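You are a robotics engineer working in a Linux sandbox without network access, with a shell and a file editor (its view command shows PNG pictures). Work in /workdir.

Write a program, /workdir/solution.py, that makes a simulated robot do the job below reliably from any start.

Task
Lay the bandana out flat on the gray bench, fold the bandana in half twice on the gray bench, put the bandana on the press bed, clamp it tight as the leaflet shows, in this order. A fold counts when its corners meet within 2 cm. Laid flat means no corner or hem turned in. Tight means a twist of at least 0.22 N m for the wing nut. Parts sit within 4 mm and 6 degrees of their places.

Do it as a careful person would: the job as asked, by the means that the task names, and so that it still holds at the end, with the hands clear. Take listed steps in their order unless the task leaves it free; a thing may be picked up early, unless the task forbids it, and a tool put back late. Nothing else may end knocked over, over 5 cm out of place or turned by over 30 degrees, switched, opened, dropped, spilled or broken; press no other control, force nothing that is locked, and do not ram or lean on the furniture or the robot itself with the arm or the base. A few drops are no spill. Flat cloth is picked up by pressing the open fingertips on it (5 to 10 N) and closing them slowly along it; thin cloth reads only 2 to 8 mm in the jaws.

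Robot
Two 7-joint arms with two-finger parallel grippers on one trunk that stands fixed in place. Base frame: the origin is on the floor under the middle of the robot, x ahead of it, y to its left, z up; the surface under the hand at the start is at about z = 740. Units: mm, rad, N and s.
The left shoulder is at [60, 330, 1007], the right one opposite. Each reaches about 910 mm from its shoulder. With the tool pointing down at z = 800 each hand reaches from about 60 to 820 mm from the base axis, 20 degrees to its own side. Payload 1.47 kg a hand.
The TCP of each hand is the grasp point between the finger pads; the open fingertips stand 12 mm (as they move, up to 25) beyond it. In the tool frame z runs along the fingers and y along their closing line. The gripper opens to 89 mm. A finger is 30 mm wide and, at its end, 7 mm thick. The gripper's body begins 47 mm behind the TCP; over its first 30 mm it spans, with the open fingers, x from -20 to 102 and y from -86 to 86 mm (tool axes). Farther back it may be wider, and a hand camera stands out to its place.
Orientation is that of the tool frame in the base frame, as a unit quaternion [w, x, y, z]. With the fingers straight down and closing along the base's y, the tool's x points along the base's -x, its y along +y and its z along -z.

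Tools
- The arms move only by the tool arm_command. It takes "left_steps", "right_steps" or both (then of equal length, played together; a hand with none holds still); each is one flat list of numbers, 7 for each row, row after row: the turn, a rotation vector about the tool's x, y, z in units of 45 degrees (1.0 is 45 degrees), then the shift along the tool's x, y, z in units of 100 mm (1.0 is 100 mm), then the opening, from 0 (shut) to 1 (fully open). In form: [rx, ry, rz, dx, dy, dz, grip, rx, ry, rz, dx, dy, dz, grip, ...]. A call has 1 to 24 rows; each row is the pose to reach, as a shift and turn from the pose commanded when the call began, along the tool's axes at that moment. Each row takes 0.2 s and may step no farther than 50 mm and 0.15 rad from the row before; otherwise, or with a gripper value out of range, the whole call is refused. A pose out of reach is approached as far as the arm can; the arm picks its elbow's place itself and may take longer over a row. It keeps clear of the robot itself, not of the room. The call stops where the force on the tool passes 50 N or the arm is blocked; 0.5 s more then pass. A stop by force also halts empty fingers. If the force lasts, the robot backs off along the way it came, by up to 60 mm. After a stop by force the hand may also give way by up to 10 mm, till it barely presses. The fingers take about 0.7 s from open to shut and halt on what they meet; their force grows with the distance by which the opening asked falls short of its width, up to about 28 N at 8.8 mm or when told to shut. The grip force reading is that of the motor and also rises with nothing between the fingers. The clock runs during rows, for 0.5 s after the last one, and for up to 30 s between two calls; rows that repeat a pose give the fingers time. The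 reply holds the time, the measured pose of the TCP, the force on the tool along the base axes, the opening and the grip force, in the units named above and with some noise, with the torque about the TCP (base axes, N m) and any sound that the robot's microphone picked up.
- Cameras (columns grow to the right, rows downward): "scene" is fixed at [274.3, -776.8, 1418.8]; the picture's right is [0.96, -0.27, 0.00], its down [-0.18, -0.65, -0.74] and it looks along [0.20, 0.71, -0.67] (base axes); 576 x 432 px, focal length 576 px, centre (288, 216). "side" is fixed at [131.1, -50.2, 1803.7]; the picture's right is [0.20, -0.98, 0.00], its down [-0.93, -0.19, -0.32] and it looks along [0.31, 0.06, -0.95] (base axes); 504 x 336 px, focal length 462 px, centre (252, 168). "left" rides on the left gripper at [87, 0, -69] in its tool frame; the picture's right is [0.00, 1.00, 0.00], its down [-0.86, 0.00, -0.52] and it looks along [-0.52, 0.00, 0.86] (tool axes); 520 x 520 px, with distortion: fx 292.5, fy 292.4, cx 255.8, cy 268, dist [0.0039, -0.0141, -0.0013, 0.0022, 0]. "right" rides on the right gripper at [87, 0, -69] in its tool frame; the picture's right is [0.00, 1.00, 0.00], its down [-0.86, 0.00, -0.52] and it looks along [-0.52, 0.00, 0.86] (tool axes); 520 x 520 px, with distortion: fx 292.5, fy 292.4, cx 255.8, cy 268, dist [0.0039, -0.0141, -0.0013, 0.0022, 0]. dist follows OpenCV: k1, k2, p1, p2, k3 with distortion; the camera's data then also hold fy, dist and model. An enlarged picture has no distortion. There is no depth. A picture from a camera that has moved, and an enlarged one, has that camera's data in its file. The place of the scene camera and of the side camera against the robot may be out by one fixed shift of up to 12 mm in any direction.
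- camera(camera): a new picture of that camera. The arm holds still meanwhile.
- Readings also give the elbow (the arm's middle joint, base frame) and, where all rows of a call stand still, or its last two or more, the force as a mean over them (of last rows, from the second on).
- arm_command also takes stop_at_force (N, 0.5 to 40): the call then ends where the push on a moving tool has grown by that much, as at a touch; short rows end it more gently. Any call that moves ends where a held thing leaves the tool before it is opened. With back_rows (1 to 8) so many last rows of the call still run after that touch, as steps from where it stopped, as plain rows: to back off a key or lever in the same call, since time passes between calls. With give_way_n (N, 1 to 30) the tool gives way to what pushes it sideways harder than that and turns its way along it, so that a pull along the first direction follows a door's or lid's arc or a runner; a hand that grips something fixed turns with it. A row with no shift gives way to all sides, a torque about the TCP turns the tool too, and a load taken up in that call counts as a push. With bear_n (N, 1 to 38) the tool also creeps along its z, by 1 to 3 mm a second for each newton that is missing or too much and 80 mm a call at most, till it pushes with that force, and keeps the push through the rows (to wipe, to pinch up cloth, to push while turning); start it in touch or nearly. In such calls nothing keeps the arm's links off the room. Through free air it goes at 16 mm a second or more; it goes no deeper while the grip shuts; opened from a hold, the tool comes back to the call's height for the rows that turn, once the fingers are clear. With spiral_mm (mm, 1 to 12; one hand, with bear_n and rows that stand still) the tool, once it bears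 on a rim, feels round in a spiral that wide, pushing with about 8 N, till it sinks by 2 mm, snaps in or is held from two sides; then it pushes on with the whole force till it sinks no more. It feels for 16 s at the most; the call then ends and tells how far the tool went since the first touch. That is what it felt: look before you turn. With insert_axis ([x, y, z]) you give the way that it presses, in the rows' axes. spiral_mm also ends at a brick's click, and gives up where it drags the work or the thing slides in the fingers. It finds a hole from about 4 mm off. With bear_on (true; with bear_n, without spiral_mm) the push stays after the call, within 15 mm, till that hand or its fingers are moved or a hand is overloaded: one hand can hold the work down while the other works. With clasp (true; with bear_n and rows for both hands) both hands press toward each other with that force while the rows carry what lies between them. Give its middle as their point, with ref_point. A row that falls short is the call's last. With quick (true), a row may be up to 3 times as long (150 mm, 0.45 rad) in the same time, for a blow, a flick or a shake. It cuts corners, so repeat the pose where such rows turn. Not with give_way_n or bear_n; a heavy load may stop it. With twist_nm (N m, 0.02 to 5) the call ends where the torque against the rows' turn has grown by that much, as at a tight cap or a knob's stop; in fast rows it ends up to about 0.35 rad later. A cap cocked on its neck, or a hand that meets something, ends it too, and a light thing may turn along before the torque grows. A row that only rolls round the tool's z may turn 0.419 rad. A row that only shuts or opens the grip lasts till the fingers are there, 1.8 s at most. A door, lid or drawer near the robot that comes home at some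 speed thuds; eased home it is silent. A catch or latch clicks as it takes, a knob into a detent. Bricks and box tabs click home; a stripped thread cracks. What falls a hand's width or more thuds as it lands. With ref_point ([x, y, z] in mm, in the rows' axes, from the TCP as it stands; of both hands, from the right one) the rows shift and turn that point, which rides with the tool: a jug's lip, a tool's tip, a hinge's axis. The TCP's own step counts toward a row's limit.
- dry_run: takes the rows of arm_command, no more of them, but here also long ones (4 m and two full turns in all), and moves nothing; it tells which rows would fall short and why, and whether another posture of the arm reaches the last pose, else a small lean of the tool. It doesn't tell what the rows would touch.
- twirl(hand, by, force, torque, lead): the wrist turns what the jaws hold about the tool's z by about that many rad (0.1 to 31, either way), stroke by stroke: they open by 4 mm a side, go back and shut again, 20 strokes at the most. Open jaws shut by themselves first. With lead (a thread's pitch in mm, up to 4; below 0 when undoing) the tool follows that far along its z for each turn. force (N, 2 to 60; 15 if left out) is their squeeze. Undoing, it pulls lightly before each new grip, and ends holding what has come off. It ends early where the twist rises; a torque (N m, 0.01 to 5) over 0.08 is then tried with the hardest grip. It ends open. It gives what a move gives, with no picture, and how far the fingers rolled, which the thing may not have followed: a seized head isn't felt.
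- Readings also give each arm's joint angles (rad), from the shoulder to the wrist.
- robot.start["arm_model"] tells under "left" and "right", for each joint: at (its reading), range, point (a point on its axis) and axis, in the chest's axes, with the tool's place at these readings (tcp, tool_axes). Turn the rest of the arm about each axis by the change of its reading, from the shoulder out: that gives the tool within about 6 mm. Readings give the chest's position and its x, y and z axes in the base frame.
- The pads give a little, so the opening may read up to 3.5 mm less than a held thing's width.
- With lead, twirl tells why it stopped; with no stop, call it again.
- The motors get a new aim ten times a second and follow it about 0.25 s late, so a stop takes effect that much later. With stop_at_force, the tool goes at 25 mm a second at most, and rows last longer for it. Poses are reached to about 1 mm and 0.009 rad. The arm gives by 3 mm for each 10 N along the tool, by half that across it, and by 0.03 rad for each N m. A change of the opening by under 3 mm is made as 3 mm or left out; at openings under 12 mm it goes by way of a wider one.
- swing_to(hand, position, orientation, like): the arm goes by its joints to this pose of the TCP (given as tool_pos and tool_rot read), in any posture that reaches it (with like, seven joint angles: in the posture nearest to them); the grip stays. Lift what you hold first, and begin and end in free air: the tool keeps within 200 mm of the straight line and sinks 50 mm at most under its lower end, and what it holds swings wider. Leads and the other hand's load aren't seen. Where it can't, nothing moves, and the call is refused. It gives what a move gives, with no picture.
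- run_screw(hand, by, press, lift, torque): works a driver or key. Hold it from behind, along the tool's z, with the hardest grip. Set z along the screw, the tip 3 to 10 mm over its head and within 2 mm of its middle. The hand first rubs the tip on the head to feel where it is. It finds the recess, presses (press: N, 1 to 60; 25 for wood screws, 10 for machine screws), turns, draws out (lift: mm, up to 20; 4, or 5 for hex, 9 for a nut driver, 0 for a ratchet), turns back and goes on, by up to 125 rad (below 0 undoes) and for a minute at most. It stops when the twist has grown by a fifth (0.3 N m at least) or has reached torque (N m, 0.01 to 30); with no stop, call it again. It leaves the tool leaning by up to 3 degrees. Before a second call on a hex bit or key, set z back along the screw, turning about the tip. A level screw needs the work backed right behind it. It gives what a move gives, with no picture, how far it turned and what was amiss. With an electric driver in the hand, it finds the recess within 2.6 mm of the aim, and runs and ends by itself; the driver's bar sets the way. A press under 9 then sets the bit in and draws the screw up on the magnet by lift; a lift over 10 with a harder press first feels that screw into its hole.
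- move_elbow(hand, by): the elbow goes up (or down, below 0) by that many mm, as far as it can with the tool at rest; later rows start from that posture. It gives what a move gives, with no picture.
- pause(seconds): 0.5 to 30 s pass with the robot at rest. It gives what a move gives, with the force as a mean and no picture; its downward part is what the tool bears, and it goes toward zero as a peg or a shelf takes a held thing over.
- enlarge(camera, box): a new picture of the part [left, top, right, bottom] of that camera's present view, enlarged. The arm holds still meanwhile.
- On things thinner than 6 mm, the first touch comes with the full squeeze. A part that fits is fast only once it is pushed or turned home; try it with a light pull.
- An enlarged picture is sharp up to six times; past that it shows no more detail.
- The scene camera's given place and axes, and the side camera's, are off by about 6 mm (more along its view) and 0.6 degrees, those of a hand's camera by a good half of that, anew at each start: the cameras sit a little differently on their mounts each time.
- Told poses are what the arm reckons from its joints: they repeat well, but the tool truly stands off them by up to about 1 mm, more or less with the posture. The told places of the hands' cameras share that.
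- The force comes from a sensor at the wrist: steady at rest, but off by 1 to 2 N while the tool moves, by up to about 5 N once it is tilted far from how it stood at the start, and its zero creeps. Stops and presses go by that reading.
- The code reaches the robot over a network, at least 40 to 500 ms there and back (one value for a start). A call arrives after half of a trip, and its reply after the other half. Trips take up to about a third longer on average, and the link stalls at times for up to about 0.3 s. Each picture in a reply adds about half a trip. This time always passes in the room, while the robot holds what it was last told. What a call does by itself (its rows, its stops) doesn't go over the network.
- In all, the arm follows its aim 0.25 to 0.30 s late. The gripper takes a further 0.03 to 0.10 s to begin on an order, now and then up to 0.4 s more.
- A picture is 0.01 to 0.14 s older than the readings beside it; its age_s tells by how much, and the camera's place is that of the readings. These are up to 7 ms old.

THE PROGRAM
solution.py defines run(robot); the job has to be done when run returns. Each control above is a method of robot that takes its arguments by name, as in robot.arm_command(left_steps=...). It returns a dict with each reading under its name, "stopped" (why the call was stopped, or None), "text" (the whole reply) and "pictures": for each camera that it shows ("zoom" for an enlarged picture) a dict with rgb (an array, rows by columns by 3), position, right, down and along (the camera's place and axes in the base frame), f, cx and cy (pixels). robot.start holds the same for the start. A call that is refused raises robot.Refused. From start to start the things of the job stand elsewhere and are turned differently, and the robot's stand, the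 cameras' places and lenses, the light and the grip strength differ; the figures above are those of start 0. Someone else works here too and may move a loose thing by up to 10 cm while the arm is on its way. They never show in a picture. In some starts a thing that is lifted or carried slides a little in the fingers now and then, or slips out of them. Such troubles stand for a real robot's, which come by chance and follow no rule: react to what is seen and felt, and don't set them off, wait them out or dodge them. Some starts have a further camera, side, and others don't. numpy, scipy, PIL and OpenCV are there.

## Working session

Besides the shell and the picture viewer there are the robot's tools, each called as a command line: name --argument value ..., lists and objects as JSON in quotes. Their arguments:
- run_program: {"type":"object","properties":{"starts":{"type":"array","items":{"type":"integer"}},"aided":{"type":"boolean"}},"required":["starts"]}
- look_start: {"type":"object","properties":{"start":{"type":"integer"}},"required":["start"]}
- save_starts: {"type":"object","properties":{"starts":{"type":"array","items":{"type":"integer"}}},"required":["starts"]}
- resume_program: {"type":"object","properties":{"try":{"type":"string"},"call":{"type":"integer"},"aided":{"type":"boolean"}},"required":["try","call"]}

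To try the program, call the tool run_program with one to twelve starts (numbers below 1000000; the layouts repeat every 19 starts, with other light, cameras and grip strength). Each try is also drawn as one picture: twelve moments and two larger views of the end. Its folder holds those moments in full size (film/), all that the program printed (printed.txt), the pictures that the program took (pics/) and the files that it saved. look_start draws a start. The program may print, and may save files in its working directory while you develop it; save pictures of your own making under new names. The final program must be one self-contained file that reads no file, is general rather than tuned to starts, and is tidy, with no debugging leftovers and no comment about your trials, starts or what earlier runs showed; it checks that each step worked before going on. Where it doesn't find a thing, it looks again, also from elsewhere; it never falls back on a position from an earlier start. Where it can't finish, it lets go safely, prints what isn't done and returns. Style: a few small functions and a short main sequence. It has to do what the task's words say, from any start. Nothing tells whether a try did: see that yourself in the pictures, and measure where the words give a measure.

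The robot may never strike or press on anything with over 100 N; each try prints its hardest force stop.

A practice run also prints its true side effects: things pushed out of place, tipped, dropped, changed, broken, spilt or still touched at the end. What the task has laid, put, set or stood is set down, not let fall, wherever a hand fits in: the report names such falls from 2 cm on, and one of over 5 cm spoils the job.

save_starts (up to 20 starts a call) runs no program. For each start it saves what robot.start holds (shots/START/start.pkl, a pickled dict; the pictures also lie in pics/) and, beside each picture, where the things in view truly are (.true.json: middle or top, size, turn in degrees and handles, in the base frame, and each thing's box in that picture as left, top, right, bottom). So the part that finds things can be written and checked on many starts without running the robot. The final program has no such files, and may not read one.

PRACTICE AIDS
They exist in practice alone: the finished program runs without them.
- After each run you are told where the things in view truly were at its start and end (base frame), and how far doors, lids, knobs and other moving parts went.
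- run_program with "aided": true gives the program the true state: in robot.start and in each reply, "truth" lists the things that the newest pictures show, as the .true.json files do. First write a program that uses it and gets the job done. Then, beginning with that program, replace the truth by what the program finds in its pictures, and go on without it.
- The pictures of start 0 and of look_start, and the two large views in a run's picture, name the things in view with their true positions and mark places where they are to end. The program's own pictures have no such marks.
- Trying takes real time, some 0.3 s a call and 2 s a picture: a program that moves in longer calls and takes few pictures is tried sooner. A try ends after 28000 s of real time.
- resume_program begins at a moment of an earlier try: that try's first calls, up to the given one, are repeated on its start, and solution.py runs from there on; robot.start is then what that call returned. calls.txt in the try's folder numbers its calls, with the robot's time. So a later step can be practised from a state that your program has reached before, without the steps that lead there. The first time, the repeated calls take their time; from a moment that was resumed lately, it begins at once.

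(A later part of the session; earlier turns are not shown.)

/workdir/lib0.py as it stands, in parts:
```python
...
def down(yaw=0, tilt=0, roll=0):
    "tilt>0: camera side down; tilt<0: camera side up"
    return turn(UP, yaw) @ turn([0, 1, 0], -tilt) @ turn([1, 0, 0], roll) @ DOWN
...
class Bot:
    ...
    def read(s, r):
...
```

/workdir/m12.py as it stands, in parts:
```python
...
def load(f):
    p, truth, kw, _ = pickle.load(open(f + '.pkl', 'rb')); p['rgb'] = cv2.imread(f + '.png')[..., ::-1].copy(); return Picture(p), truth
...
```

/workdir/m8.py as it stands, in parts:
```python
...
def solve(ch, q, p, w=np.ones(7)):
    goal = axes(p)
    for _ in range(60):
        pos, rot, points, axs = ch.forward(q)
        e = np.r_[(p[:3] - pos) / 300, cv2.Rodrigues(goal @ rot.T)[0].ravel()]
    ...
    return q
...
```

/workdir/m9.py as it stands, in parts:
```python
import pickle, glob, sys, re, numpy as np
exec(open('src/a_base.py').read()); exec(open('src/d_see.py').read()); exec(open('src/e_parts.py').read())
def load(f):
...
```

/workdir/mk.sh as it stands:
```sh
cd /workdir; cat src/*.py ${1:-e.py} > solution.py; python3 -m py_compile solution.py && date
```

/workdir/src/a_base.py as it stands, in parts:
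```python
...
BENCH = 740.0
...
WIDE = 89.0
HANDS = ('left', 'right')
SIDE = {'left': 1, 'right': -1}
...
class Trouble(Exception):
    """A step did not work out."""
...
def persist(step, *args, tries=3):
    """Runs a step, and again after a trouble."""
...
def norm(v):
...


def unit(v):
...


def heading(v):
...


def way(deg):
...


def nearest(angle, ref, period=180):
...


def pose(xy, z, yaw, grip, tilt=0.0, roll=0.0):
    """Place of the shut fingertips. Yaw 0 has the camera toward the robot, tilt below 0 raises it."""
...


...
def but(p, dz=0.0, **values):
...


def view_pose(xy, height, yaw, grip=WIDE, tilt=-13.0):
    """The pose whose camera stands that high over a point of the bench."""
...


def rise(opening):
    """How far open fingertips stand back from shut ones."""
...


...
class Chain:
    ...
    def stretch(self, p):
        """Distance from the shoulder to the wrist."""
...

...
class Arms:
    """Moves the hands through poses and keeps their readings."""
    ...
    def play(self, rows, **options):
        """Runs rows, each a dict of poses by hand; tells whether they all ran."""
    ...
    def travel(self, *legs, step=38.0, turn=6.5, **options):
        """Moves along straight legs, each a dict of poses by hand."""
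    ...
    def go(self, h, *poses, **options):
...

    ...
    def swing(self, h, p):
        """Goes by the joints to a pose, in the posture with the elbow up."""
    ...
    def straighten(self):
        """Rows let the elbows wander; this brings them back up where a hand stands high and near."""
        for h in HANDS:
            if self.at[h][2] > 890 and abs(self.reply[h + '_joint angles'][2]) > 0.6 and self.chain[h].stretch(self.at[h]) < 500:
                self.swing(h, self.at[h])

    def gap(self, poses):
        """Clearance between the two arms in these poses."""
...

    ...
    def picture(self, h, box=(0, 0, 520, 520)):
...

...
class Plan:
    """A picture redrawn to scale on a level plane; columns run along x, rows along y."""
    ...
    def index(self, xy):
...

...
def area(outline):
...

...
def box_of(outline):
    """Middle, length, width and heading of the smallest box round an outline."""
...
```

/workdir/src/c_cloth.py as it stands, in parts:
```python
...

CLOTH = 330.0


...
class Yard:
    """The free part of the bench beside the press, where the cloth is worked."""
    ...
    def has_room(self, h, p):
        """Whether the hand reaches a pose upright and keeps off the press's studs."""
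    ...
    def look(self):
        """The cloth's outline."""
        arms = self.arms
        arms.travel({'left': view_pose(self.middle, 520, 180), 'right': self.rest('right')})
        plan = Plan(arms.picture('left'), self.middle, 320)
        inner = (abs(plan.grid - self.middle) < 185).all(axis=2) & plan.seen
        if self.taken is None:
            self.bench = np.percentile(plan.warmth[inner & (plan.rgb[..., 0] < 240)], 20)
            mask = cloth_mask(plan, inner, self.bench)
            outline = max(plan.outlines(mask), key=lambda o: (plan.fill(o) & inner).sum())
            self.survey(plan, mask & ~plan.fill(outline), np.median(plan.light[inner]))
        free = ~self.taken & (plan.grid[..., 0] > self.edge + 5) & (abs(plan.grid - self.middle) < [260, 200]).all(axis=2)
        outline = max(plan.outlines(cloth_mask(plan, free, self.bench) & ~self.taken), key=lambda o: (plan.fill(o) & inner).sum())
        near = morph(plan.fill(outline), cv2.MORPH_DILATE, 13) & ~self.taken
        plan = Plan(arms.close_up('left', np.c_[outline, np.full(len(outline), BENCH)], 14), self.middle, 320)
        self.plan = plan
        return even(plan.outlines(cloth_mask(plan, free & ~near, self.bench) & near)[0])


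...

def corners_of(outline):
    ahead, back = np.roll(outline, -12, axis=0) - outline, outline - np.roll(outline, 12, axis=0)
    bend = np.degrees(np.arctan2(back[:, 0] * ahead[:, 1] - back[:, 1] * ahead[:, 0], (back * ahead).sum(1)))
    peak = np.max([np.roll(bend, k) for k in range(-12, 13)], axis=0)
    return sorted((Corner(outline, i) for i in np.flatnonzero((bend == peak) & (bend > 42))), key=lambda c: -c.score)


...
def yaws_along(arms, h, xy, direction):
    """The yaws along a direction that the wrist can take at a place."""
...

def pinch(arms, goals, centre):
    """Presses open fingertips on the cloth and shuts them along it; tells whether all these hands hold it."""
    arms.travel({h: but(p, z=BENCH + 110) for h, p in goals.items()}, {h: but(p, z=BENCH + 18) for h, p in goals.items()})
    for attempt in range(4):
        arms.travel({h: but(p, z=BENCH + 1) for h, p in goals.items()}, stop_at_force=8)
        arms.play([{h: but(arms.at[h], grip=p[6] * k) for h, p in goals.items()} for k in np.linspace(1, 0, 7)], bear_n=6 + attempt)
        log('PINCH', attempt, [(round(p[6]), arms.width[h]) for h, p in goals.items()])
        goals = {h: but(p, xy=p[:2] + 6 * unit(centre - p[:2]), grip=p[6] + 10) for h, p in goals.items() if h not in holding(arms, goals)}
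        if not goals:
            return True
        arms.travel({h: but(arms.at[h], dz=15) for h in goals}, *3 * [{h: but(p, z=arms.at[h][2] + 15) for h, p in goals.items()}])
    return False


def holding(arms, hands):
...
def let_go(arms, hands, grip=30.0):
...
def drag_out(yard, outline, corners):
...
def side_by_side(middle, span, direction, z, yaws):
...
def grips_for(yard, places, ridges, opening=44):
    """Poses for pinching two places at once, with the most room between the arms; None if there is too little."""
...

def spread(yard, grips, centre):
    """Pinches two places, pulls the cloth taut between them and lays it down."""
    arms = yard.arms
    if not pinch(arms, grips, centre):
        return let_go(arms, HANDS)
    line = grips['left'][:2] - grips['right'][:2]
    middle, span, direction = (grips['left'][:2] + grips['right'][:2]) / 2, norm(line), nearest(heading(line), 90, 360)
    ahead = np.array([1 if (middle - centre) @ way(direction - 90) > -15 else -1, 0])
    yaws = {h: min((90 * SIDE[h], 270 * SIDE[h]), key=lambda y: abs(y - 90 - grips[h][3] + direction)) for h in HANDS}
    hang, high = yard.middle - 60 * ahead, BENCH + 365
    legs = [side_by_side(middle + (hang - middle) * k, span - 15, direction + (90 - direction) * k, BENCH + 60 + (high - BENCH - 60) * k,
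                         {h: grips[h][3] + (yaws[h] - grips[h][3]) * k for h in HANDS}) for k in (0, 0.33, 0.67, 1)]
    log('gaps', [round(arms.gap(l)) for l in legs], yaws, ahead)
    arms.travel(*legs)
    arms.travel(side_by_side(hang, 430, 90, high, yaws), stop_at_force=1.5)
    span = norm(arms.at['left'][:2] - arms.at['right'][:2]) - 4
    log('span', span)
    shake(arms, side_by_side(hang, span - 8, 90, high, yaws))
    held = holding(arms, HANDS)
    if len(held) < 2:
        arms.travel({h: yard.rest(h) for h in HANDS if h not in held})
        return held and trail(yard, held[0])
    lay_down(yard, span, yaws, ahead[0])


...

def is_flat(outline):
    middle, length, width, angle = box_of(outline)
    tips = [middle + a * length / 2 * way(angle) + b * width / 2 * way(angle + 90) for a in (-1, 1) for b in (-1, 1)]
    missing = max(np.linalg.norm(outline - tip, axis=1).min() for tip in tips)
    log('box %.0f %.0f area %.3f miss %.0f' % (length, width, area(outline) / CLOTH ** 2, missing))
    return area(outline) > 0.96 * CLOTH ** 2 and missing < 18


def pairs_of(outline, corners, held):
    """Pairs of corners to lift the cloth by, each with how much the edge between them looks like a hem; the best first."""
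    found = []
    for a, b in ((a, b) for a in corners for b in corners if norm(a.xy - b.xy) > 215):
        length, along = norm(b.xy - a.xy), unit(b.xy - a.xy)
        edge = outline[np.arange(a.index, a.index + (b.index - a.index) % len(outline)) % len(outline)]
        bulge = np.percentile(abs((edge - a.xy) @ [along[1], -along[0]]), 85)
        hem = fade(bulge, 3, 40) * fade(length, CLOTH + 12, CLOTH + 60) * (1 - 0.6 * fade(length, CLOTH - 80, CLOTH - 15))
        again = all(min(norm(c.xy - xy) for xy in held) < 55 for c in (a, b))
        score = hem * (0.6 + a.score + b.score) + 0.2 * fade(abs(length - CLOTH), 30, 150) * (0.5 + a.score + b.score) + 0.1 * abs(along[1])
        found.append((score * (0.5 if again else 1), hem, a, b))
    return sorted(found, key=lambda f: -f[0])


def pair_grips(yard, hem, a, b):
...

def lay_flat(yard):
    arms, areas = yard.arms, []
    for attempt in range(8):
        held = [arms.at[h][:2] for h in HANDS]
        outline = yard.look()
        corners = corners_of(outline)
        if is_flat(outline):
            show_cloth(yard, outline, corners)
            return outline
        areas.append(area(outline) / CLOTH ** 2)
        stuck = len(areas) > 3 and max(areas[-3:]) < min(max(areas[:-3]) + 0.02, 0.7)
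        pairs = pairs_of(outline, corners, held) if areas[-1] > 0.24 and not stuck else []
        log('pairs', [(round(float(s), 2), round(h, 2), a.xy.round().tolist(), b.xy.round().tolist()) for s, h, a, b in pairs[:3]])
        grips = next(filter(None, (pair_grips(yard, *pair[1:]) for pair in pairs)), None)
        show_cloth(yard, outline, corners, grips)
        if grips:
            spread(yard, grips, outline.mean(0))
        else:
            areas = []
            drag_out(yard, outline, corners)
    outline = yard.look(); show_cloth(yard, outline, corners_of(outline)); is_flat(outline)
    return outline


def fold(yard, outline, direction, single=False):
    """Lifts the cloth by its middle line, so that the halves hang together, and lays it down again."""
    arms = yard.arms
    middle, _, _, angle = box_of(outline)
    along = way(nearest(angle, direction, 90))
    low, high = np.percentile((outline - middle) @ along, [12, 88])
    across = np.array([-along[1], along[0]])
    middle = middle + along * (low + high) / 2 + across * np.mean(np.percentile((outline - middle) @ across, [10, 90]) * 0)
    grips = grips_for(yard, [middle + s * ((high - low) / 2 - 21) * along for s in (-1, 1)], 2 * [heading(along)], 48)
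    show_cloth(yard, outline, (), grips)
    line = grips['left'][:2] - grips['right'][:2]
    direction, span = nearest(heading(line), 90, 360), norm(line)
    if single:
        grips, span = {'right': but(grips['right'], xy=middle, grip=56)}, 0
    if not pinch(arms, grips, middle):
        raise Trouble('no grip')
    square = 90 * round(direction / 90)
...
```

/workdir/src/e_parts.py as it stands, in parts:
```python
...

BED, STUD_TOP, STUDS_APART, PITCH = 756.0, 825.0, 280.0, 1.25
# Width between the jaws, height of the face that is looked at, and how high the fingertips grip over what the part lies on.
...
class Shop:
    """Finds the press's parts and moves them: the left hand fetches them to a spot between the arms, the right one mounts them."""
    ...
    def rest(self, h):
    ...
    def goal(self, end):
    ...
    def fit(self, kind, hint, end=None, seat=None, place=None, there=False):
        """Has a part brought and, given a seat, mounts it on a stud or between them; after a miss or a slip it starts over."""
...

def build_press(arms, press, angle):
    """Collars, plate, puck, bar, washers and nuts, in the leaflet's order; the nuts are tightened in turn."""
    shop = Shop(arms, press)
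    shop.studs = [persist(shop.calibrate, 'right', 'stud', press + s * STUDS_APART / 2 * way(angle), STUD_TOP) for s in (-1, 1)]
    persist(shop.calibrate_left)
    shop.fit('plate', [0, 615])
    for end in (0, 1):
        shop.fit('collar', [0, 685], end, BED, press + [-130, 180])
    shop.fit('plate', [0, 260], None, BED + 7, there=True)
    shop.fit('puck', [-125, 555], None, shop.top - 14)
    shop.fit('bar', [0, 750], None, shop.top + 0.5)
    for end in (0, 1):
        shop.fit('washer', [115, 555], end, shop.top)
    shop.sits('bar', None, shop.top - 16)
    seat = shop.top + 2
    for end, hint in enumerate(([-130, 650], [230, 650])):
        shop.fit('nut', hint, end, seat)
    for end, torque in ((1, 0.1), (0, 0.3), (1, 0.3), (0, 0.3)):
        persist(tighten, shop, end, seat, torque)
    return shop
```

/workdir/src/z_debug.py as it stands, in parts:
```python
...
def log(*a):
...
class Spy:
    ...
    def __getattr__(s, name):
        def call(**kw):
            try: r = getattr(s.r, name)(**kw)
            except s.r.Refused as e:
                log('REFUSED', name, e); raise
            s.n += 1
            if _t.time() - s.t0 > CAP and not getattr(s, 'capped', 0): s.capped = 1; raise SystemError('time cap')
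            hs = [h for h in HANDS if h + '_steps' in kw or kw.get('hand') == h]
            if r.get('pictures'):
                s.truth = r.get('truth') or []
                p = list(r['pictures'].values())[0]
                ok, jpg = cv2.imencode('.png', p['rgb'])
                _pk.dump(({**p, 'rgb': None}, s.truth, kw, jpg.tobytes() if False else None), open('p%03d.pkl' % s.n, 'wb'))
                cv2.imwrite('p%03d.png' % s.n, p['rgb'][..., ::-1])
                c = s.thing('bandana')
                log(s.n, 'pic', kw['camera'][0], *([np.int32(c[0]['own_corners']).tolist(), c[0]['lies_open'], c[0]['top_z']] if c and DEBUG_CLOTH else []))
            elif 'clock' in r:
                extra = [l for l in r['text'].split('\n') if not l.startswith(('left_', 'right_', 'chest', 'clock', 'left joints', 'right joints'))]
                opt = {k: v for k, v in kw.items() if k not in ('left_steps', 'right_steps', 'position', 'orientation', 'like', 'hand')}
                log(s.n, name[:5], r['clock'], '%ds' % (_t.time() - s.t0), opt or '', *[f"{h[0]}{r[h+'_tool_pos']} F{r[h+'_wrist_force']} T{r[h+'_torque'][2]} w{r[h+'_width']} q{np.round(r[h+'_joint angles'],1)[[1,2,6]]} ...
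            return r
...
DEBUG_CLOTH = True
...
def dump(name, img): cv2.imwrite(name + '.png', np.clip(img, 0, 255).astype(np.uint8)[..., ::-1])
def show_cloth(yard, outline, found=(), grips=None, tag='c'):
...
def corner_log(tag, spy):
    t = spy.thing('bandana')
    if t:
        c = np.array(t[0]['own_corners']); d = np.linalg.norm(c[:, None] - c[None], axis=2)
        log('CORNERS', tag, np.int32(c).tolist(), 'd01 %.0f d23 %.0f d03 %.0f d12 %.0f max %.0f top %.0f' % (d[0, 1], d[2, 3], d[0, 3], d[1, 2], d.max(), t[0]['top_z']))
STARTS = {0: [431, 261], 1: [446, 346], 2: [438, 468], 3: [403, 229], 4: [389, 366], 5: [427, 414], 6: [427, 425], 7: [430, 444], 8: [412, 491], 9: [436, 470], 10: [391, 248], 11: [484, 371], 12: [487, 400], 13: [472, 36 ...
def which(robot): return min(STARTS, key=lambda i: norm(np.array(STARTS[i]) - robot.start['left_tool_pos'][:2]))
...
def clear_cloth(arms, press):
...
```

View /workdir/v/a.png

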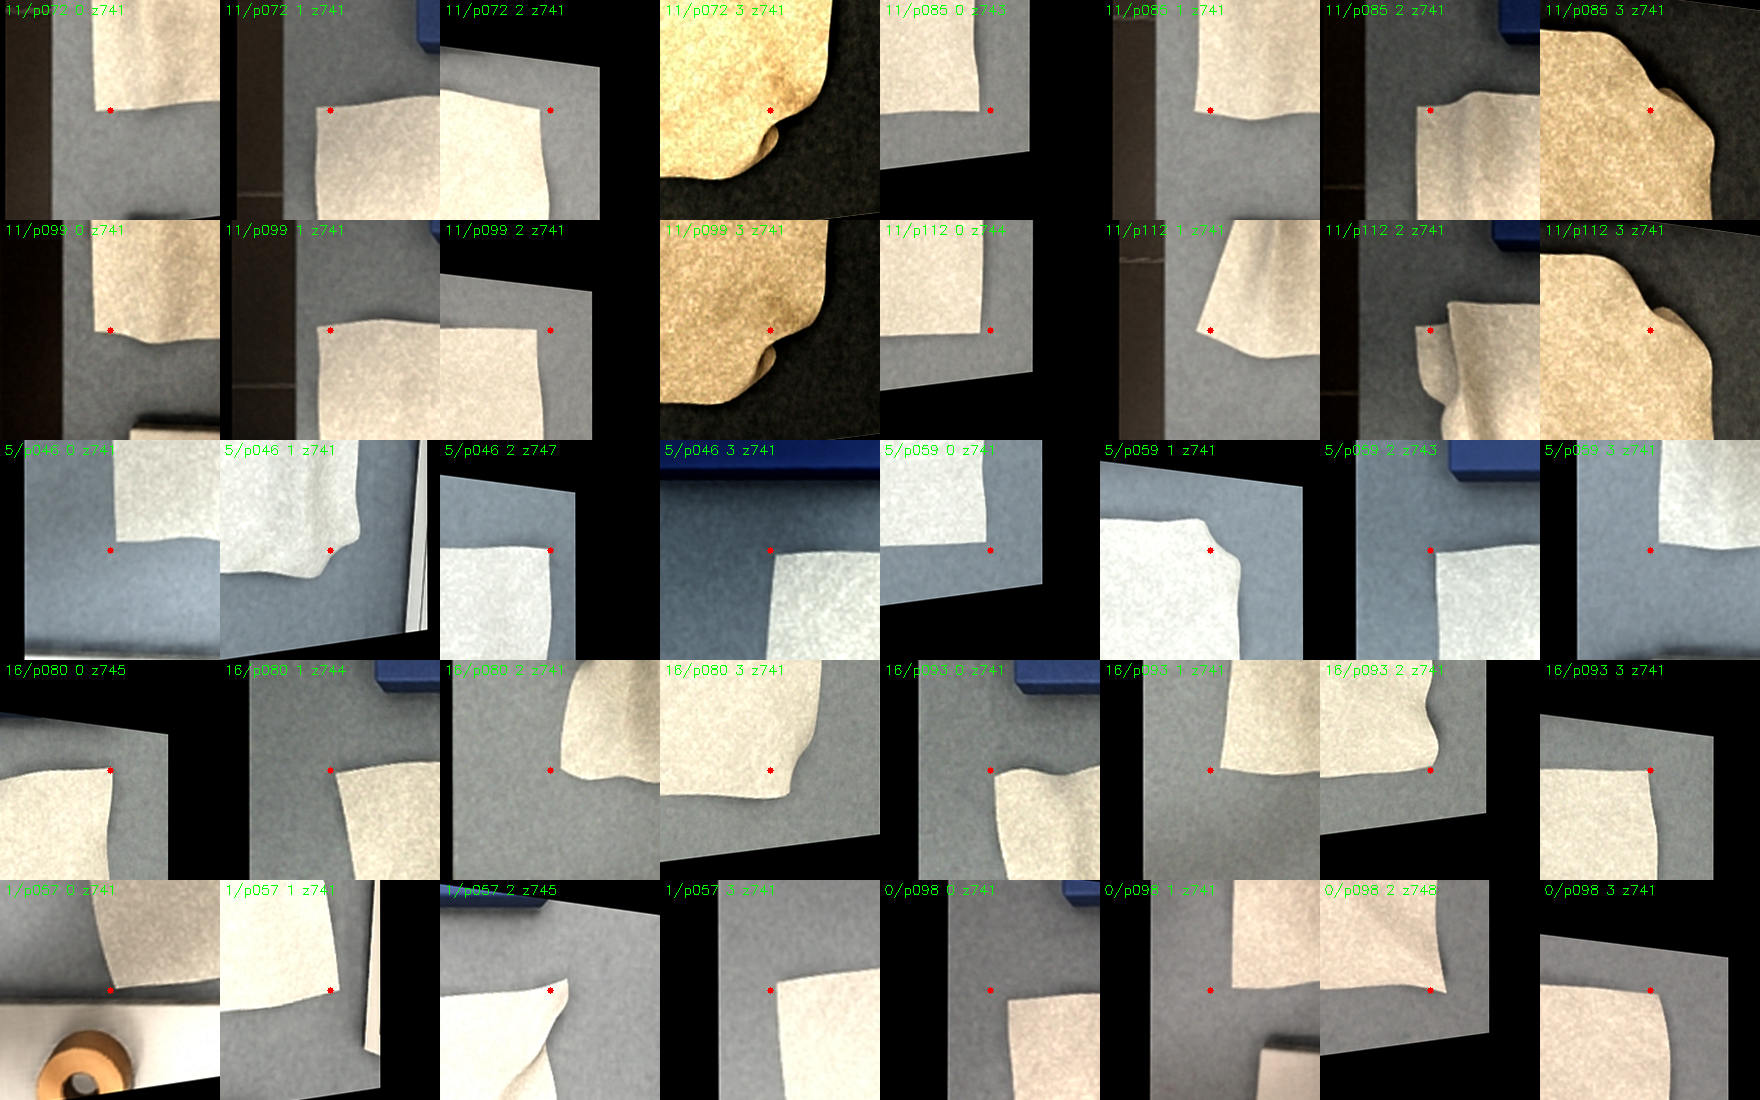

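```bash
cd /workdir && cat > m13.py <<'EOF'
import pickle, glob, sys, numpy as np
exec(open('src/a_base.py').read()); exec(open('src/c_cloth.py').read()); log = lambda *a: 0
np.set_printoptions(precision=0, suppress=True, linewidth=200)
class Sheet:
    """An outline taken as a rectangle: where its straight edges would meet, and how far it stays behind them."""

    def __init__(self, outline):
        self.middle, self.length, self.width, angle = box_of(outline)
        along, across = way(angle) * self.length / 2, way(angle + 90) * self.width / 2
        tips = self.middle + np.array([along + across, across - along, -along - across, along - across])
        self.corners = np.array([self.meeting(outline, tips[k], tips[k - 1], tips[k - 3]) for k in range(4)])
        self.short = np.array([np.linalg.norm(outline - c, axis=1).min() for c in self.corners])
        ahead = np.roll(self.corners, -1, axis=0)
        self.sides = np.linalg.norm(ahead - self.corners, axis=1)
        self.skew = abs(norm(self.corners[0] - self.corners[2]) - norm(self.corners[1] - self.corners[3]))
        self.wave = np.array([max(abs(cv2.pointPolygonTest(np.float32(outline), tuple(a + (b - a) * k), True)) for k in np.linspace(0.15, 0.85, 15)) for a, b in zip(self.corners, ahead)])

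    @staticmethod
    def meeting(outline, tip, *others):
        frame = np.array([unit(other - tip) for other in others])
        local, lines = (outline - tip) @ frame.T, []
        for k in (0, 1):
            edge = local[(local[:, k] > 42) & (local[:, k] < 120) & (local[:, 1 - k] < 40)]
            lines.append(np.polyfit(edge[:, k], edge[:, 1 - k], 1) if len(edge) > 40 else np.zeros(2))
        return tip + np.linalg.solve([[-lines[0][0], 1], [1, -lines[1][0]]], [lines[0][1], lines[1][1]]) @ frame
for f in sorted(glob.glob('runs/0[01][0189]_*/c*.pkl')):
    o, t = pickle.load(open(f, 'rb'))
    if area(o) > 0.86 * 330 ** 2 and t:
        s = Sheet(o); c = np.array(t[0]['own_corners'])[:, :2]; bias = np.median(s.corners - c[[np.linalg.norm(c - k, axis=1).argmin() for k in s.corners]], axis=0)
        print(f[5:-4], '%.2f' % (area(o) / 330 ** 2), t[0]['lies_open'], 'short', s.short, 'true', np.array([np.linalg.norm(c + bias - k, axis=1).min() for k in s.corners]), 'sides', s.sides, 'skew %.0f' % s.skew, 'wave', s.wave, 'top', t[0]['top_z'])
print(t[0].keys())
EOF
python3 m13.py
```

```text
009_start1/c039 0.93 0.89 short [ 5.  0. 19.  1.] true [33.  2. 22.  3.] sides [331. 306. 329. 305.] skew 10 wave [4. 4. 1. 2.] top 764.0
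009_start11/c039 0.89 0.86 short [ 4. 13.  1.  8.] true [11. 48.  5.  6.] sides [302. 295. 334. 297.] skew 14 wave [18.  4.  5.  4.] top 763.0
009_start7/c049 0.87 0.88 short [3. 5. 2. 3.] true [21. 28.  4.  4.] sides [327. 286. 323. 294.] skew 15 wave [4. 1. 5. 2.] top 758.0
010_start1/c077 0.94 0.9 short [5. 4. 1. 5.] true [ 2. 13.  3.  6.] sides [326. 303. 321. 323.] skew 4 wave [ 3.  9. 10.  6.] top 757.0
010_start1/c088 0.92 0.87 short [5. 0. 2. 2.] true [ 6. 13.  1.  5.] sides [334. 298. 328. 307.] skew 8 wave [13.  2.  2.  5.] top 773.0
010_start11/c066 0.99 0.96 short [1. 5. 2. 0.] true [ 3.  3.  4. 13.] sides [335. 329. 315. 312.] skew 9 wave [5. 4. 6. 6.] top 758.0
010_start11/c077 0.94 0.91 short [ 0. 10.  0.  3.] true [ 6. 12.  5.  2.] sides [335. 311. 330. 321.] skew 7 wave [19.  2.  3.  4.] top 765.0
010_start11/c088 0.88 0.86 short [3. 7. 5. 3.] true [20.  9.  4.  4.] sides [339. 289. 331. 305.] skew 24 wave [ 3.  1. 20.  3.] top 774.0
010_start2/c089 0.88 0.84 short [ 0. 20.  3.  3.] true [ 3. 53.  1.  2.] sides [311. 280. 288. 326.] skew 1 wave [ 6. 20.  2. 10.] top 766.0
010_start7/c044 0.92 0.92 short [2. 3. 3. 3.] true [3. 3. 4. 3.] sides [321. 312. 322. 317.] skew 12 wave [18.  3.  3.  9.] top 757.0
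010_start7/c056 0.96 0.96 short [1. 2. 4. 5.] true [12.  5.  0.  0.] sides [326. 318. 333. 311.] skew 5 wave [5. 1. 2. 5.] top 757.0
010_start7/c067 0.90 0.89 short [1. 2. 4. 3.] true [12.  4.  4.  4.] sides [326. 300. 331. 291.] skew 4 wave [2. 2. 3. 3.] top 768.0
010_start7/c078 0.87 0.88 short [1. 1. 2. 1.] true [ 8. 10.  7. 19.] sides [330. 275. 334. 293.] skew 2 wave [3. 1. 3. 1.] top 771.0
010_start9/c050 0.87 0.83 short [ 0. 10.  5.  4.] true [28.  6. 11. 29.] sides [297. 321. 319. 244.] skew 9 wave [ 3. 14. 22. 13.] top 772.0
010_start9/c061 0.91 0.87 short [1. 4. 1. 3.] true [ 7.  0.  1. 42.] sides [325. 300. 334. 300.] skew 14 wave [ 2.  4. 13.  1.] top 770.0
010_start9/c074 0.89 0.86 short [0. 1. 1. 6.] true [18. 12. 12. 21.] sides [326. 283. 337. 288.] skew 13 wave [5. 5. 4. 4.] top 754.0
011_start0/c098 0.98 0.97 short [0. 4. 6. 1.] true [4. 3. 1. 5.] sides [323. 330. 326. 327.] skew 13 wave [5. 2. 3. 4.] top 748.0
011_start1/c057 1.03 0.98 short [3. 0. 3. 7.] true [4. 5. 6. 3.] sides [327. 327. 341. 342.] skew 6 wave [3. 1. 2. 2.] top 751.0
011_start11/c072 0.99 0.95 short [ 1.  6. 10. 22.] true [ 6.  3.  4. 40.] sides [335. 330. 330. 312.] skew 8 wave [5. 1. 4. 3.] top 754.0
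011_start11/c085 1.00 0.95 short [ 1.  4. 26.  1.] true [ 3.  3. 40.  6.] sides [332. 315. 328. 326.] skew 5 wave [7. 7. 3. 3.] top 755.0
011_start11/c099 1.01 0.97 short [ 3.  1.  4. 25.] true [ 4.  4.  1. 38.] sides [333. 334. 328. 321.] skew 3 wave [5. 4. 4. 4.] top 755.0
011_start11/c112 0.94 0.91 short [ 9.  9. 25.  3.] true [14.  6. 37.  6.] sides [330. 311. 329. 336.] skew 5 wave [27.  7.  4.  4.] top 765.0
011_start13/c043 0.86 0.85 short [ 3.  1. 19. 23.] true [12.  6. 28. 15.] sides [325. 310. 293. 341.] skew 33 wave [ 5. 14. 52.  7.] top 771.0
011_start16/c067 0.86 0.85 short [11.  1.  4.  0.] true [ 4.  4.  7. 26.] sides [335. 335. 287. 291.] skew 17 wave [ 3. 10. 11. 25.] top 767.0
011_start16/c080 0.94 0.93 short [ 5.  3.  2. 13.] true [ 1.  6.  4. 21.] sides [321. 330. 329. 321.] skew 1 wave [26.  4.  3.  2.] top 764.0
011_start16/c093 0.97 0.95 short [1. 3. 5. 4.] true [5. 0. 1. 4.] sides [324. 326. 330. 323.] skew 1 wave [12.  2.  1.  5.] top 755.0
011_start5/c046 0.97 0.97 short [12.  3.  5.  5.] true [14.  5.  1.  1.] sides [318. 331. 328. 326.] skew 20 wave [2. 7. 3. 3.] top 752.0
011_start5/c059 0.97 0.96 short [ 1.  5. 14.  3.] true [ 0.  0. 14.  7.] sides [331. 318. 329. 322.] skew 6 wave [2. 3. 1. 2.] top 751.0
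dict_keys(['name', 'centre', 'corners', 'top_z', 'own_corners', 'lies_open'])
```

```bash
cd /workdir && cp src/c_cloth.py c_cloth_old.py && python3 - <<'EOF'
p='src/c_cloth.py'; s=open(p).read()
s=s.replace('''        arms.travel({'left': view_pose(self.middle, 520, 180), 'right': self.rest('right')})
''','''        arms.travel({'left': view_pose(self.middle, 520, 180), 'right': self.rest('right')})
        arms.straighten()
''')
s=s.replace('''def corners_of(outline):''','''class Sheet:
    """An outline taken as a rectangle: where its straight edges would meet, and how far it stays behind them."""

    def __init__(self, outline):
        self.outline, (self.middle, self.length, self.width, self.angle) = outline, box_of(outline)
        along, across = way(self.angle) * self.length / 2, way(self.angle + 90) * self.width / 2
        tips = self.middle + np.array([along + across, across - along, -along - across, along - across])
        self.corners = np.array([self.meeting(tips[k], tips[k - 1], tips[k - 3]) for k in range(4)])
        self.short = np.array([np.linalg.norm(outline - c, axis=1).min() for c in self.corners])
        edges = list(zip(self.corners, np.roll(self.corners, -1, axis=0)))
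        self.sides = np.array([norm(b - a) for a, b in edges])
        self.skew = abs(norm(self.corners[0] - self.corners[2]) - norm(self.corners[1] - self.corners[3]))
        self.wave = max(np.linalg.norm(outline - a - (b - a) * k, axis=1).min() for a, b in edges for k in np.linspace(0.15, 0.85, 15))
        log('SHEET box %.0f %.0f area %.3f' % (self.length, self.width, area(outline) / CLOTH ** 2), 'short', self.short.round(), 'sides', self.sides.round(), 'skew %.0f wave %.0f' % (self.skew, self.wave))

    def meeting(self, tip, *others):
        frame = np.array([unit(other - tip) for other in others])
        local, lines = (self.outline - tip) @ frame.T, []
        for k in (0, 1):
            edge = local[(local[:, k] > 42) & (local[:, k] < 120) & (local[:, 1 - k] < 40)]
            lines.append(np.polyfit(edge[:, k], edge[:, 1 - k], 1) if len(edge) > 40 else np.zeros(2))
        return tip + np.linalg.lstsq([[-lines[0][0], 1], [1, -lines[1][0]]], [lines[0][1], lines[1][1]], rcond=None)[0] @ frame

    def is_flat(self):
        return abs(self.sides - CLOTH).max() < 14 and self.short.max() < 8 and self.skew < 15 and self.wave < 13

    def frame(self, direction):
        """The middles of the two edges that run this way, the left one first."""
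        along = way(nearest(self.angle, direction, 90))
        across = np.array([-along[1], along[0]])
        x, y = ((self.outline - self.middle) @ np.c_[along, across]).T
        ends, sides = x[abs(y) < 0.33 * np.ptp(y)], y[abs(x) < 35]
        middle = self.middle + along * (np.median(ends[ends > 0]) + np.median(ends[ends < 0])) / 2
        return middle + across * np.median(sides[sides > 0]), middle + across * np.median(sides[sides < 0])


def corners_of(outline):''')
s=s.replace('''def pinch(arms, goals, centre):''','''def pinch(arms, goals, centre, floor=BENCH):''')
s=s.replace('''    arms.travel({h: but(p, z=BENCH + 110) for h, p in goals.items()}, {h: but(p, z=BENCH + 18) for h, p in goals.items()})''','''    arms.travel({h: but(p, z=floor + 110) for h, p in goals.items()}, {h: but(p, z=floor + 18) for h, p in goals.items()})''')
s=s.replace("arms.travel({h: but(p, z=BENCH + 1) for h, p in goals.items()}, stop_at_force=8)","arms.travel({h: but(p, z=floor + 1) for h, p in goals.items()}, stop_at_force=8)")
s=s.replace('''def spread(yard, grips, centre):
    """Pinches two places, pulls the cloth taut between them and lays it down."""''','''def spread(yard, grips, centre, flip):
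    """Pinches two places, pulls the cloth taut between them and lays it down, if need be on its other face."""''')
s=s.replace("ahead = np.array([1 if (middle - centre) @ way(direction - 90) > -15 else -1, 0])","ahead = np.array([1 if ((middle - centre) @ way(direction - 90) > -15) != flip else -1, 0])")
a=s.index('def is_flat(outline)'); b=s.index('def pairs_of')
s=s[:a]+'''def stroke(arms, h, place, inward, yaw, openings, slope, force):
    """Rests the inner fingertip on the cloth and moves the outer one, which a slope over 0 puts lower, to it or away from it."""
    def at(opening, z):
        z -= rise(opening) + opening / 2 * np.sin(np.radians(slope))
        return pose(place - inward * max(opening, 8) / 2, z, yaw, opening, 0, slope * np.sign(inward @ way(yaw + 90)))
    if arms.at[h][2] > BED + 40:
        arms.go(h, at(openings[0], BENCH + 110), at(openings[0], BENCH + 22))
    arms.go(h, at(openings[0], BENCH - 6), step=2.5, stop_at_force=3)
    z = arms.at[h][2] - at(openings[0], 0)[2]
    arms.play([{h: at(opening, z)} for opening in (openings[0], *openings, openings[-1])], bear_n=force)
    log('STROKE', h, 'touch %.1f' % z, arms.at[h], arms.width[h], arms.force[h])


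def plough(yard, sheet, k):
    """Turns out a corner that is folded onto the cloth: one finger holds the cloth behind the flap, the other sweeps it over."""
    arms, inward, depth = yard.arms, unit(sheet.middle - sheet.corners[k]), 2 * sheet.short[k] + 20
    place = sheet.corners[k] + depth * inward
    for h in sorted(HANDS, key=lambda h: -SIDE[h] * (place[1] - yard.middle[1])):
        for yaw in sorted(yaws_along(arms, h, place, heading(inward) + 90), key=lambda y: abs(y - 180 * SIDE[h])):
            if yard.has_room(h, pose(place - 20 * inward, BENCH, yaw, 0)):
                other = HANDS[h == 'left']
                arms.travel({other: yard.rest(other)})
                stroke(arms, h, place, inward, yaw, np.linspace(0, min(depth, 85), 10), -2, 4)
                return arms.go(h, but(arms.at[h], dz=130))


'''+s[b:]
a=s.index('def lay_flat(yard)')
s=s[:a]+'''def lay_flat(yard):
    """Spreads the cloth by ever better corners till its outline is a full square."""
    arms, areas, ploughed = yard.arms, [], False
    for _ in range(20):
        held = [arms.at[h][:2] for h in HANDS]
        outline = yard.look()
        sheet, corners = Sheet(outline), corners_of(outline)
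        corner_log('look', arms.robot)
        if sheet.is_flat():
            show_cloth(yard, outline, corners)
            return sheet
        areas.append(area(outline) / CLOTH ** 2)
        tucked = np.flatnonzero((sheet.short > 8) & (sheet.short < 34) & (areas[-1] > 0.93))
        ploughed = len(tucked) and not ploughed
        if ploughed:
            yard.how = 'plough'; show_cloth(yard, outline, corners)
            for k in tucked:
                plough(yard, sheet, k)
            continue
        stuck = len(areas) > 3 and max(areas[-3:]) < min(max(areas[:-3]) + 0.02, 0.7)
        pairs = pairs_of(outline, corners, held) if areas[-1] > 0.24 and not stuck else []
        grips = next(filter(None, (pair_grips(yard, *pair[1:]) for pair in pairs)), None)
        yard.how = 'flip' * (len(tucked) > 0); show_cloth(yard, outline, corners, grips)
        if grips:
            spread(yard, grips, outline.mean(0), len(tucked) > 0)
        else:
            areas = []
            drag_out(yard, outline, corners)
    raise Trouble('the bandana does not lie flat')


def lay_folded(yard, span, direction, yaws, ahead, path):
    """Draws the doubled cloth, which hangs from both hands, out over the bench and lets go; the path holds (way, height) pairs."""
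    def at(x, z, lean, grip=0.0):
        poses = side_by_side(yard.middle + x * ahead, span, direction, BENCH + z, yaws)
        return {h: but(p, grip=grip, roll=lean * np.sign(way(p[3] - 90) @ ahead)) for h, p in poses.items()}
    arms, (x, z) = yard.arms, path[-1]
    arms.travel(at(-40, 190, 0), at(-150, 185, 0), step=25)
    log('held', arms.width); arms.picture('left', (106, 100, 406, 400)); corner_log('hang', arms.robot)
    arms.travel(*(at(*point, lean) for point, lean in zip(path, (10, 20, 25, 25, 25, 25))), at(x, z, 25), step=28)
    arms.travel(*3 * [at(x, z, 25, 24)], at(x + 35, 65, 25, 24), at(x + 35, 130, 0, 24), step=28)


def fold_once(yard, sheet):
    """Lifts the cloth by its middle line, so that the halves hang together, and lays it down with the fold toward the press."""
    arms, (near, far) = yard.arms, sheet.frame(90)
    along = unit(far - near)
    grips = grips_for(yard, [near + 21 * along, far - 21 * along], 2 * [heading(along)], 48)
    show_cloth(yard, sheet.outline, (), grips)
    if not grips or not pinch(arms, grips, sheet.middle):
        raise Trouble('the bandana cannot be lifted for the first fold')
    line = grips['left'][:2] - grips['right'][:2]
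    direction = nearest(heading(line), 90, 360)
    square = 180 * round(direction / 180)
    arms.travel({h: but(arms.at[h], z=BENCH + 190, grip=0) for h in HANDS}, step=25)
    lay_folded(yard, norm(line), square, {h: grips[h][3] + square - direction for h in HANDS}, way(-90),
               [(-150, 180), (-150, 170), (-130, 148), (-35, 50), (30, 18), (70, 9)])
    sheet = Sheet(yard.look())
    corner_log('fold1', arms.robot); show_cloth(yard, sheet.outline)
    if abs(sheet.length - CLOTH) > 16 or not 150 < sheet.width < 180:
        raise Trouble('the first fold is not true')
    return sheet


def fold_again(yard, sheet):
    """The right hand lifts the middle of the fold, which raises a ridge of both layers between the left fingers; then as before."""
    arms, (hem, spine) = yard.arms, sheet.frame(0)
    out = unit(hem - spine)

    def guide(opening, inset):
        return pose(hem - out * inset, BENCH + 5 - rise(opening), nearest(heading(out), 270), opening)
    arms.travel({'left': but(guide(64, -60), dz=150)})
    if not pinch(arms, {'right': pose(spine + 16 * out, BENCH, nearest(heading(out), -270), 52)}, hem):
        raise Trouble('the bandana cannot be lifted for the second fold')
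    arms.go('left', but(guide(64, 12), dz=60), guide(64, 12), step=20)
    low = but(arms.at['right'], grip=0)
    arms.play([{'left': guide(64 - 24 * k, 12 + 12 * k), 'right': but(low, dz=VAR['lift'] * k)} for k in np.linspace(0, 1, 12)])
    for lift in (VAR['lift'] + 15, VAR['lift'] + 30, None):
        arms.play([{'left': guide(opening, 24)} for opening in (*np.linspace(40, 0, 6), 0)])
        log('RESULT', arms.width, arms.gap({})); arms.picture('left', (106, 100, 406, 400)); corner_log('shut', arms.robot)
        if arms.width['left'] < 7 or not lift:
            break
        arms.play([{'left': guide(40, 24), 'right': but(low, dz=lift - k)} for k in (15, 15, 10, 5, 0)])
    arms.travel({h: but(arms.at[h], z=BENCH + 110, grip=0) for h in HANDS}, step=25)
    lay_folded(yard, norm(hem - spine) - 30, 90, {h: 270 * SIDE[h] for h in HANDS}, way(0),
               [(-150, 160), (-150, 140), (-130, 123), (-45, 45), (20, 18), (50, 10)])
    sheet = Sheet(yard.look())
    corner_log('fold2', arms.robot); show_cloth(yard, sheet.outline)
    if sheet.length > 195 or sheet.width < 140:
        raise Trouble('the second fold is not true')
    return sheet


def put_on_bed(yard, sheet):
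    """Takes the closed corner, where all four layers join, and tows the cloth up onto the bed."""
    arms, inward = yard.arms, way(nearest(sheet.angle + 45, 135, 90))
    nose = sheet.middle + inward * ((sheet.outline - sheet.middle) @ inward).min()
    place, bearing = nose + VAR['bite'] * inward, heading(inward)
    arms.travel({'left': yard.rest('left')})
    stroke(arms, 'right', place, inward, bearing - 270, np.linspace(VAR['bite'] + 8, 0, 12), VAR['slope'], 5)
    arms.go('right', but(arms.at['right'], dz=14, roll=0, grip=0), step=5)
    arms.picture('right', (106, 100, 406, 400)); corner_log('bitten', arms.robot); log('BITE', arms.width['right'])
    if not 2 < arms.width['right'] < 30:
        raise Trouble('the folded bandana cannot be gripped')
    start, end = arms.at['right'][:2], yard.press - [0, (sheet.middle - place) @ inward]
    turn = np.tan(np.radians(bearing - 90) / 2)
    arms.go('right', *(pose(start + (end - start) * k, BED + 14, np.degrees(2 * np.arctan(turn * np.exp(-3.2 * k))) - 180, 0) for k in np.linspace(0.05, 1, 20)), step=20)
    arms.picture('right', (106, 100, 406, 400)); corner_log('towed', arms.robot)
    stroke(arms, 'right', end, way(90), -180, np.linspace(arms.width['right'], VAR['bite'] + 12, 9), VAR['slope'] / 2, 3)
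    arms.go('right', but(arms.at['right'], dz=100), view_pose(yard.press, 400, -180))
    plan = Plan(arms.picture('right', (60, 0, 460, 400)), yard.press, 200, BED + 4)
    corner_log('bed', arms.robot); dump('c%03d' % arms.robot.n, plan.rgb)


def let_down(arms):
    """Lowers what the hands hold of the cloth, and opens them."""
    low = {h: but(arms.at[h], z=BENCH + 40) for h in holding(arms, HANDS) if arms.at[h][6] == 0 and arms.at[h][2] > BENCH + 40}
    if low:
        arms.travel(low, stop_at_force=8)
    let_go(arms, HANDS)


def fold_bandana(yard):
    try:
        put_on_bed(yard, fold_again(yard, fold_once(yard, lay_flat(yard))))
    except Trouble:
        let_down(yard.arms)
        raise
'''
s=s.replace("CLOTH = 330.0\n","CLOTH, BED = 330.0, 756.0\n")
open(p,'w').write(s)
p='src/e_parts.py'; s=open(p).read()
s=s.replace("BED, STUD_TOP, STUDS_APART, PITCH = 756.0, 825.0","STUD_TOP, STUDS_APART, PITCH = 825.0")
a=s.index('def build_press'); b=s.index("    shop.fit('plate', [0, 615])")
s=s[:a]+'''def set_up(arms):
    """Finds the press and its studs, and checks how the cameras sit on the hands."""
    for h in HANDS:
        arms.swing(h, pose((420, 300 * SIDE[h]), 1050, 180 * SIDE[h], WIDE))
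    press, angle = persist(find_press, arms)
    shop = Shop(arms, press)
    shop.studs = [persist(shop.calibrate, 'right', 'stud', press + s * STUDS_APART / 2 * way(angle), STUD_TOP) for s in (-1, 1)]
    persist(shop.calibrate_left)
    arms.go('left', but(arms.at['left'], z=900))
    shop.busy = None
    return shop


def build_press(shop):
    """Collars, plate, puck, bar, washers and nuts, in the leaflet's order; the nuts are tightened in turn."""
    press = shop.press
'''+s[b:].replace("    return shop\n","")
open(p,'w').write(s)
p='src/a_base.py'; s=open(p).read()
s=s.replace("if self.at[h][2] > 890 and abs(self.reply[h + '_joint angles'][2]) > 0.6 and self.chain[h].stretch(self.at[h]) < 500:","if self.at[h][2] > (890 if self.chain[h].stretch(self.at[h]) < 500 else 950) and abs(self.reply[h + '_joint angles'][2]) > 0.6:")
s=s.replace("where a hand stands high and near","where a hand stands high")
open(p,'w').write(s)
p='src/z_debug.py'; s=open(p).read()
s=s.replace("'d01 %.0f d23 %.0f d03 %.0f d12 %.0f max %.0f top %.0f' % (d[0, 1], d[2, 3], d[0, 3], d[1, 2], d.max(), t[0]['top_z']))","'d01 %.0f d23 %.0f d03 %.0f d12 %.0f max %.0f top %.0f open %.2f' % (d[0, 1], d[2, 3], d[0, 3], d[1, 2], d.max(), t[0]['top_z'], t[0]['lies_open']), np.int32(t[0]['centre']))")
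s=s.replace("*([np.int32(c[0]['own_corners']).tolist(), c[0]['lies_open'], c[0]['top_z']] if c and DEBUG_CLOTH else [])","")
open(p,'w').write(s)
EOF
cat > e.py <<'EOF'
CAP = 2400; VAR = {}
def job(robot):
    n = which(robot); arms = Arms(robot); shop = set_up(arms)
    if n in (13, 16, 14, 6, 8):
        clear_cloth(arms, shop.press); build_press(shop)
        arms.go('right', pose(shop.goal(None) + [0, 130], 880, -270, WIDE), pose(shop.goal(None) + [0, 130], 830, -270, WIDE, -50)); arms.picture('right')
        return
    VAR.update(lift=90, bite=(38, 30)[n % 2], slope=(10, 7)[n % 3 == 0]); log('VAR', VAR)
    persist(fold_bandana, Yard(arms, shop.goal(None)))
EOF
./mk.sh
```

```text
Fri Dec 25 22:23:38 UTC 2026
```

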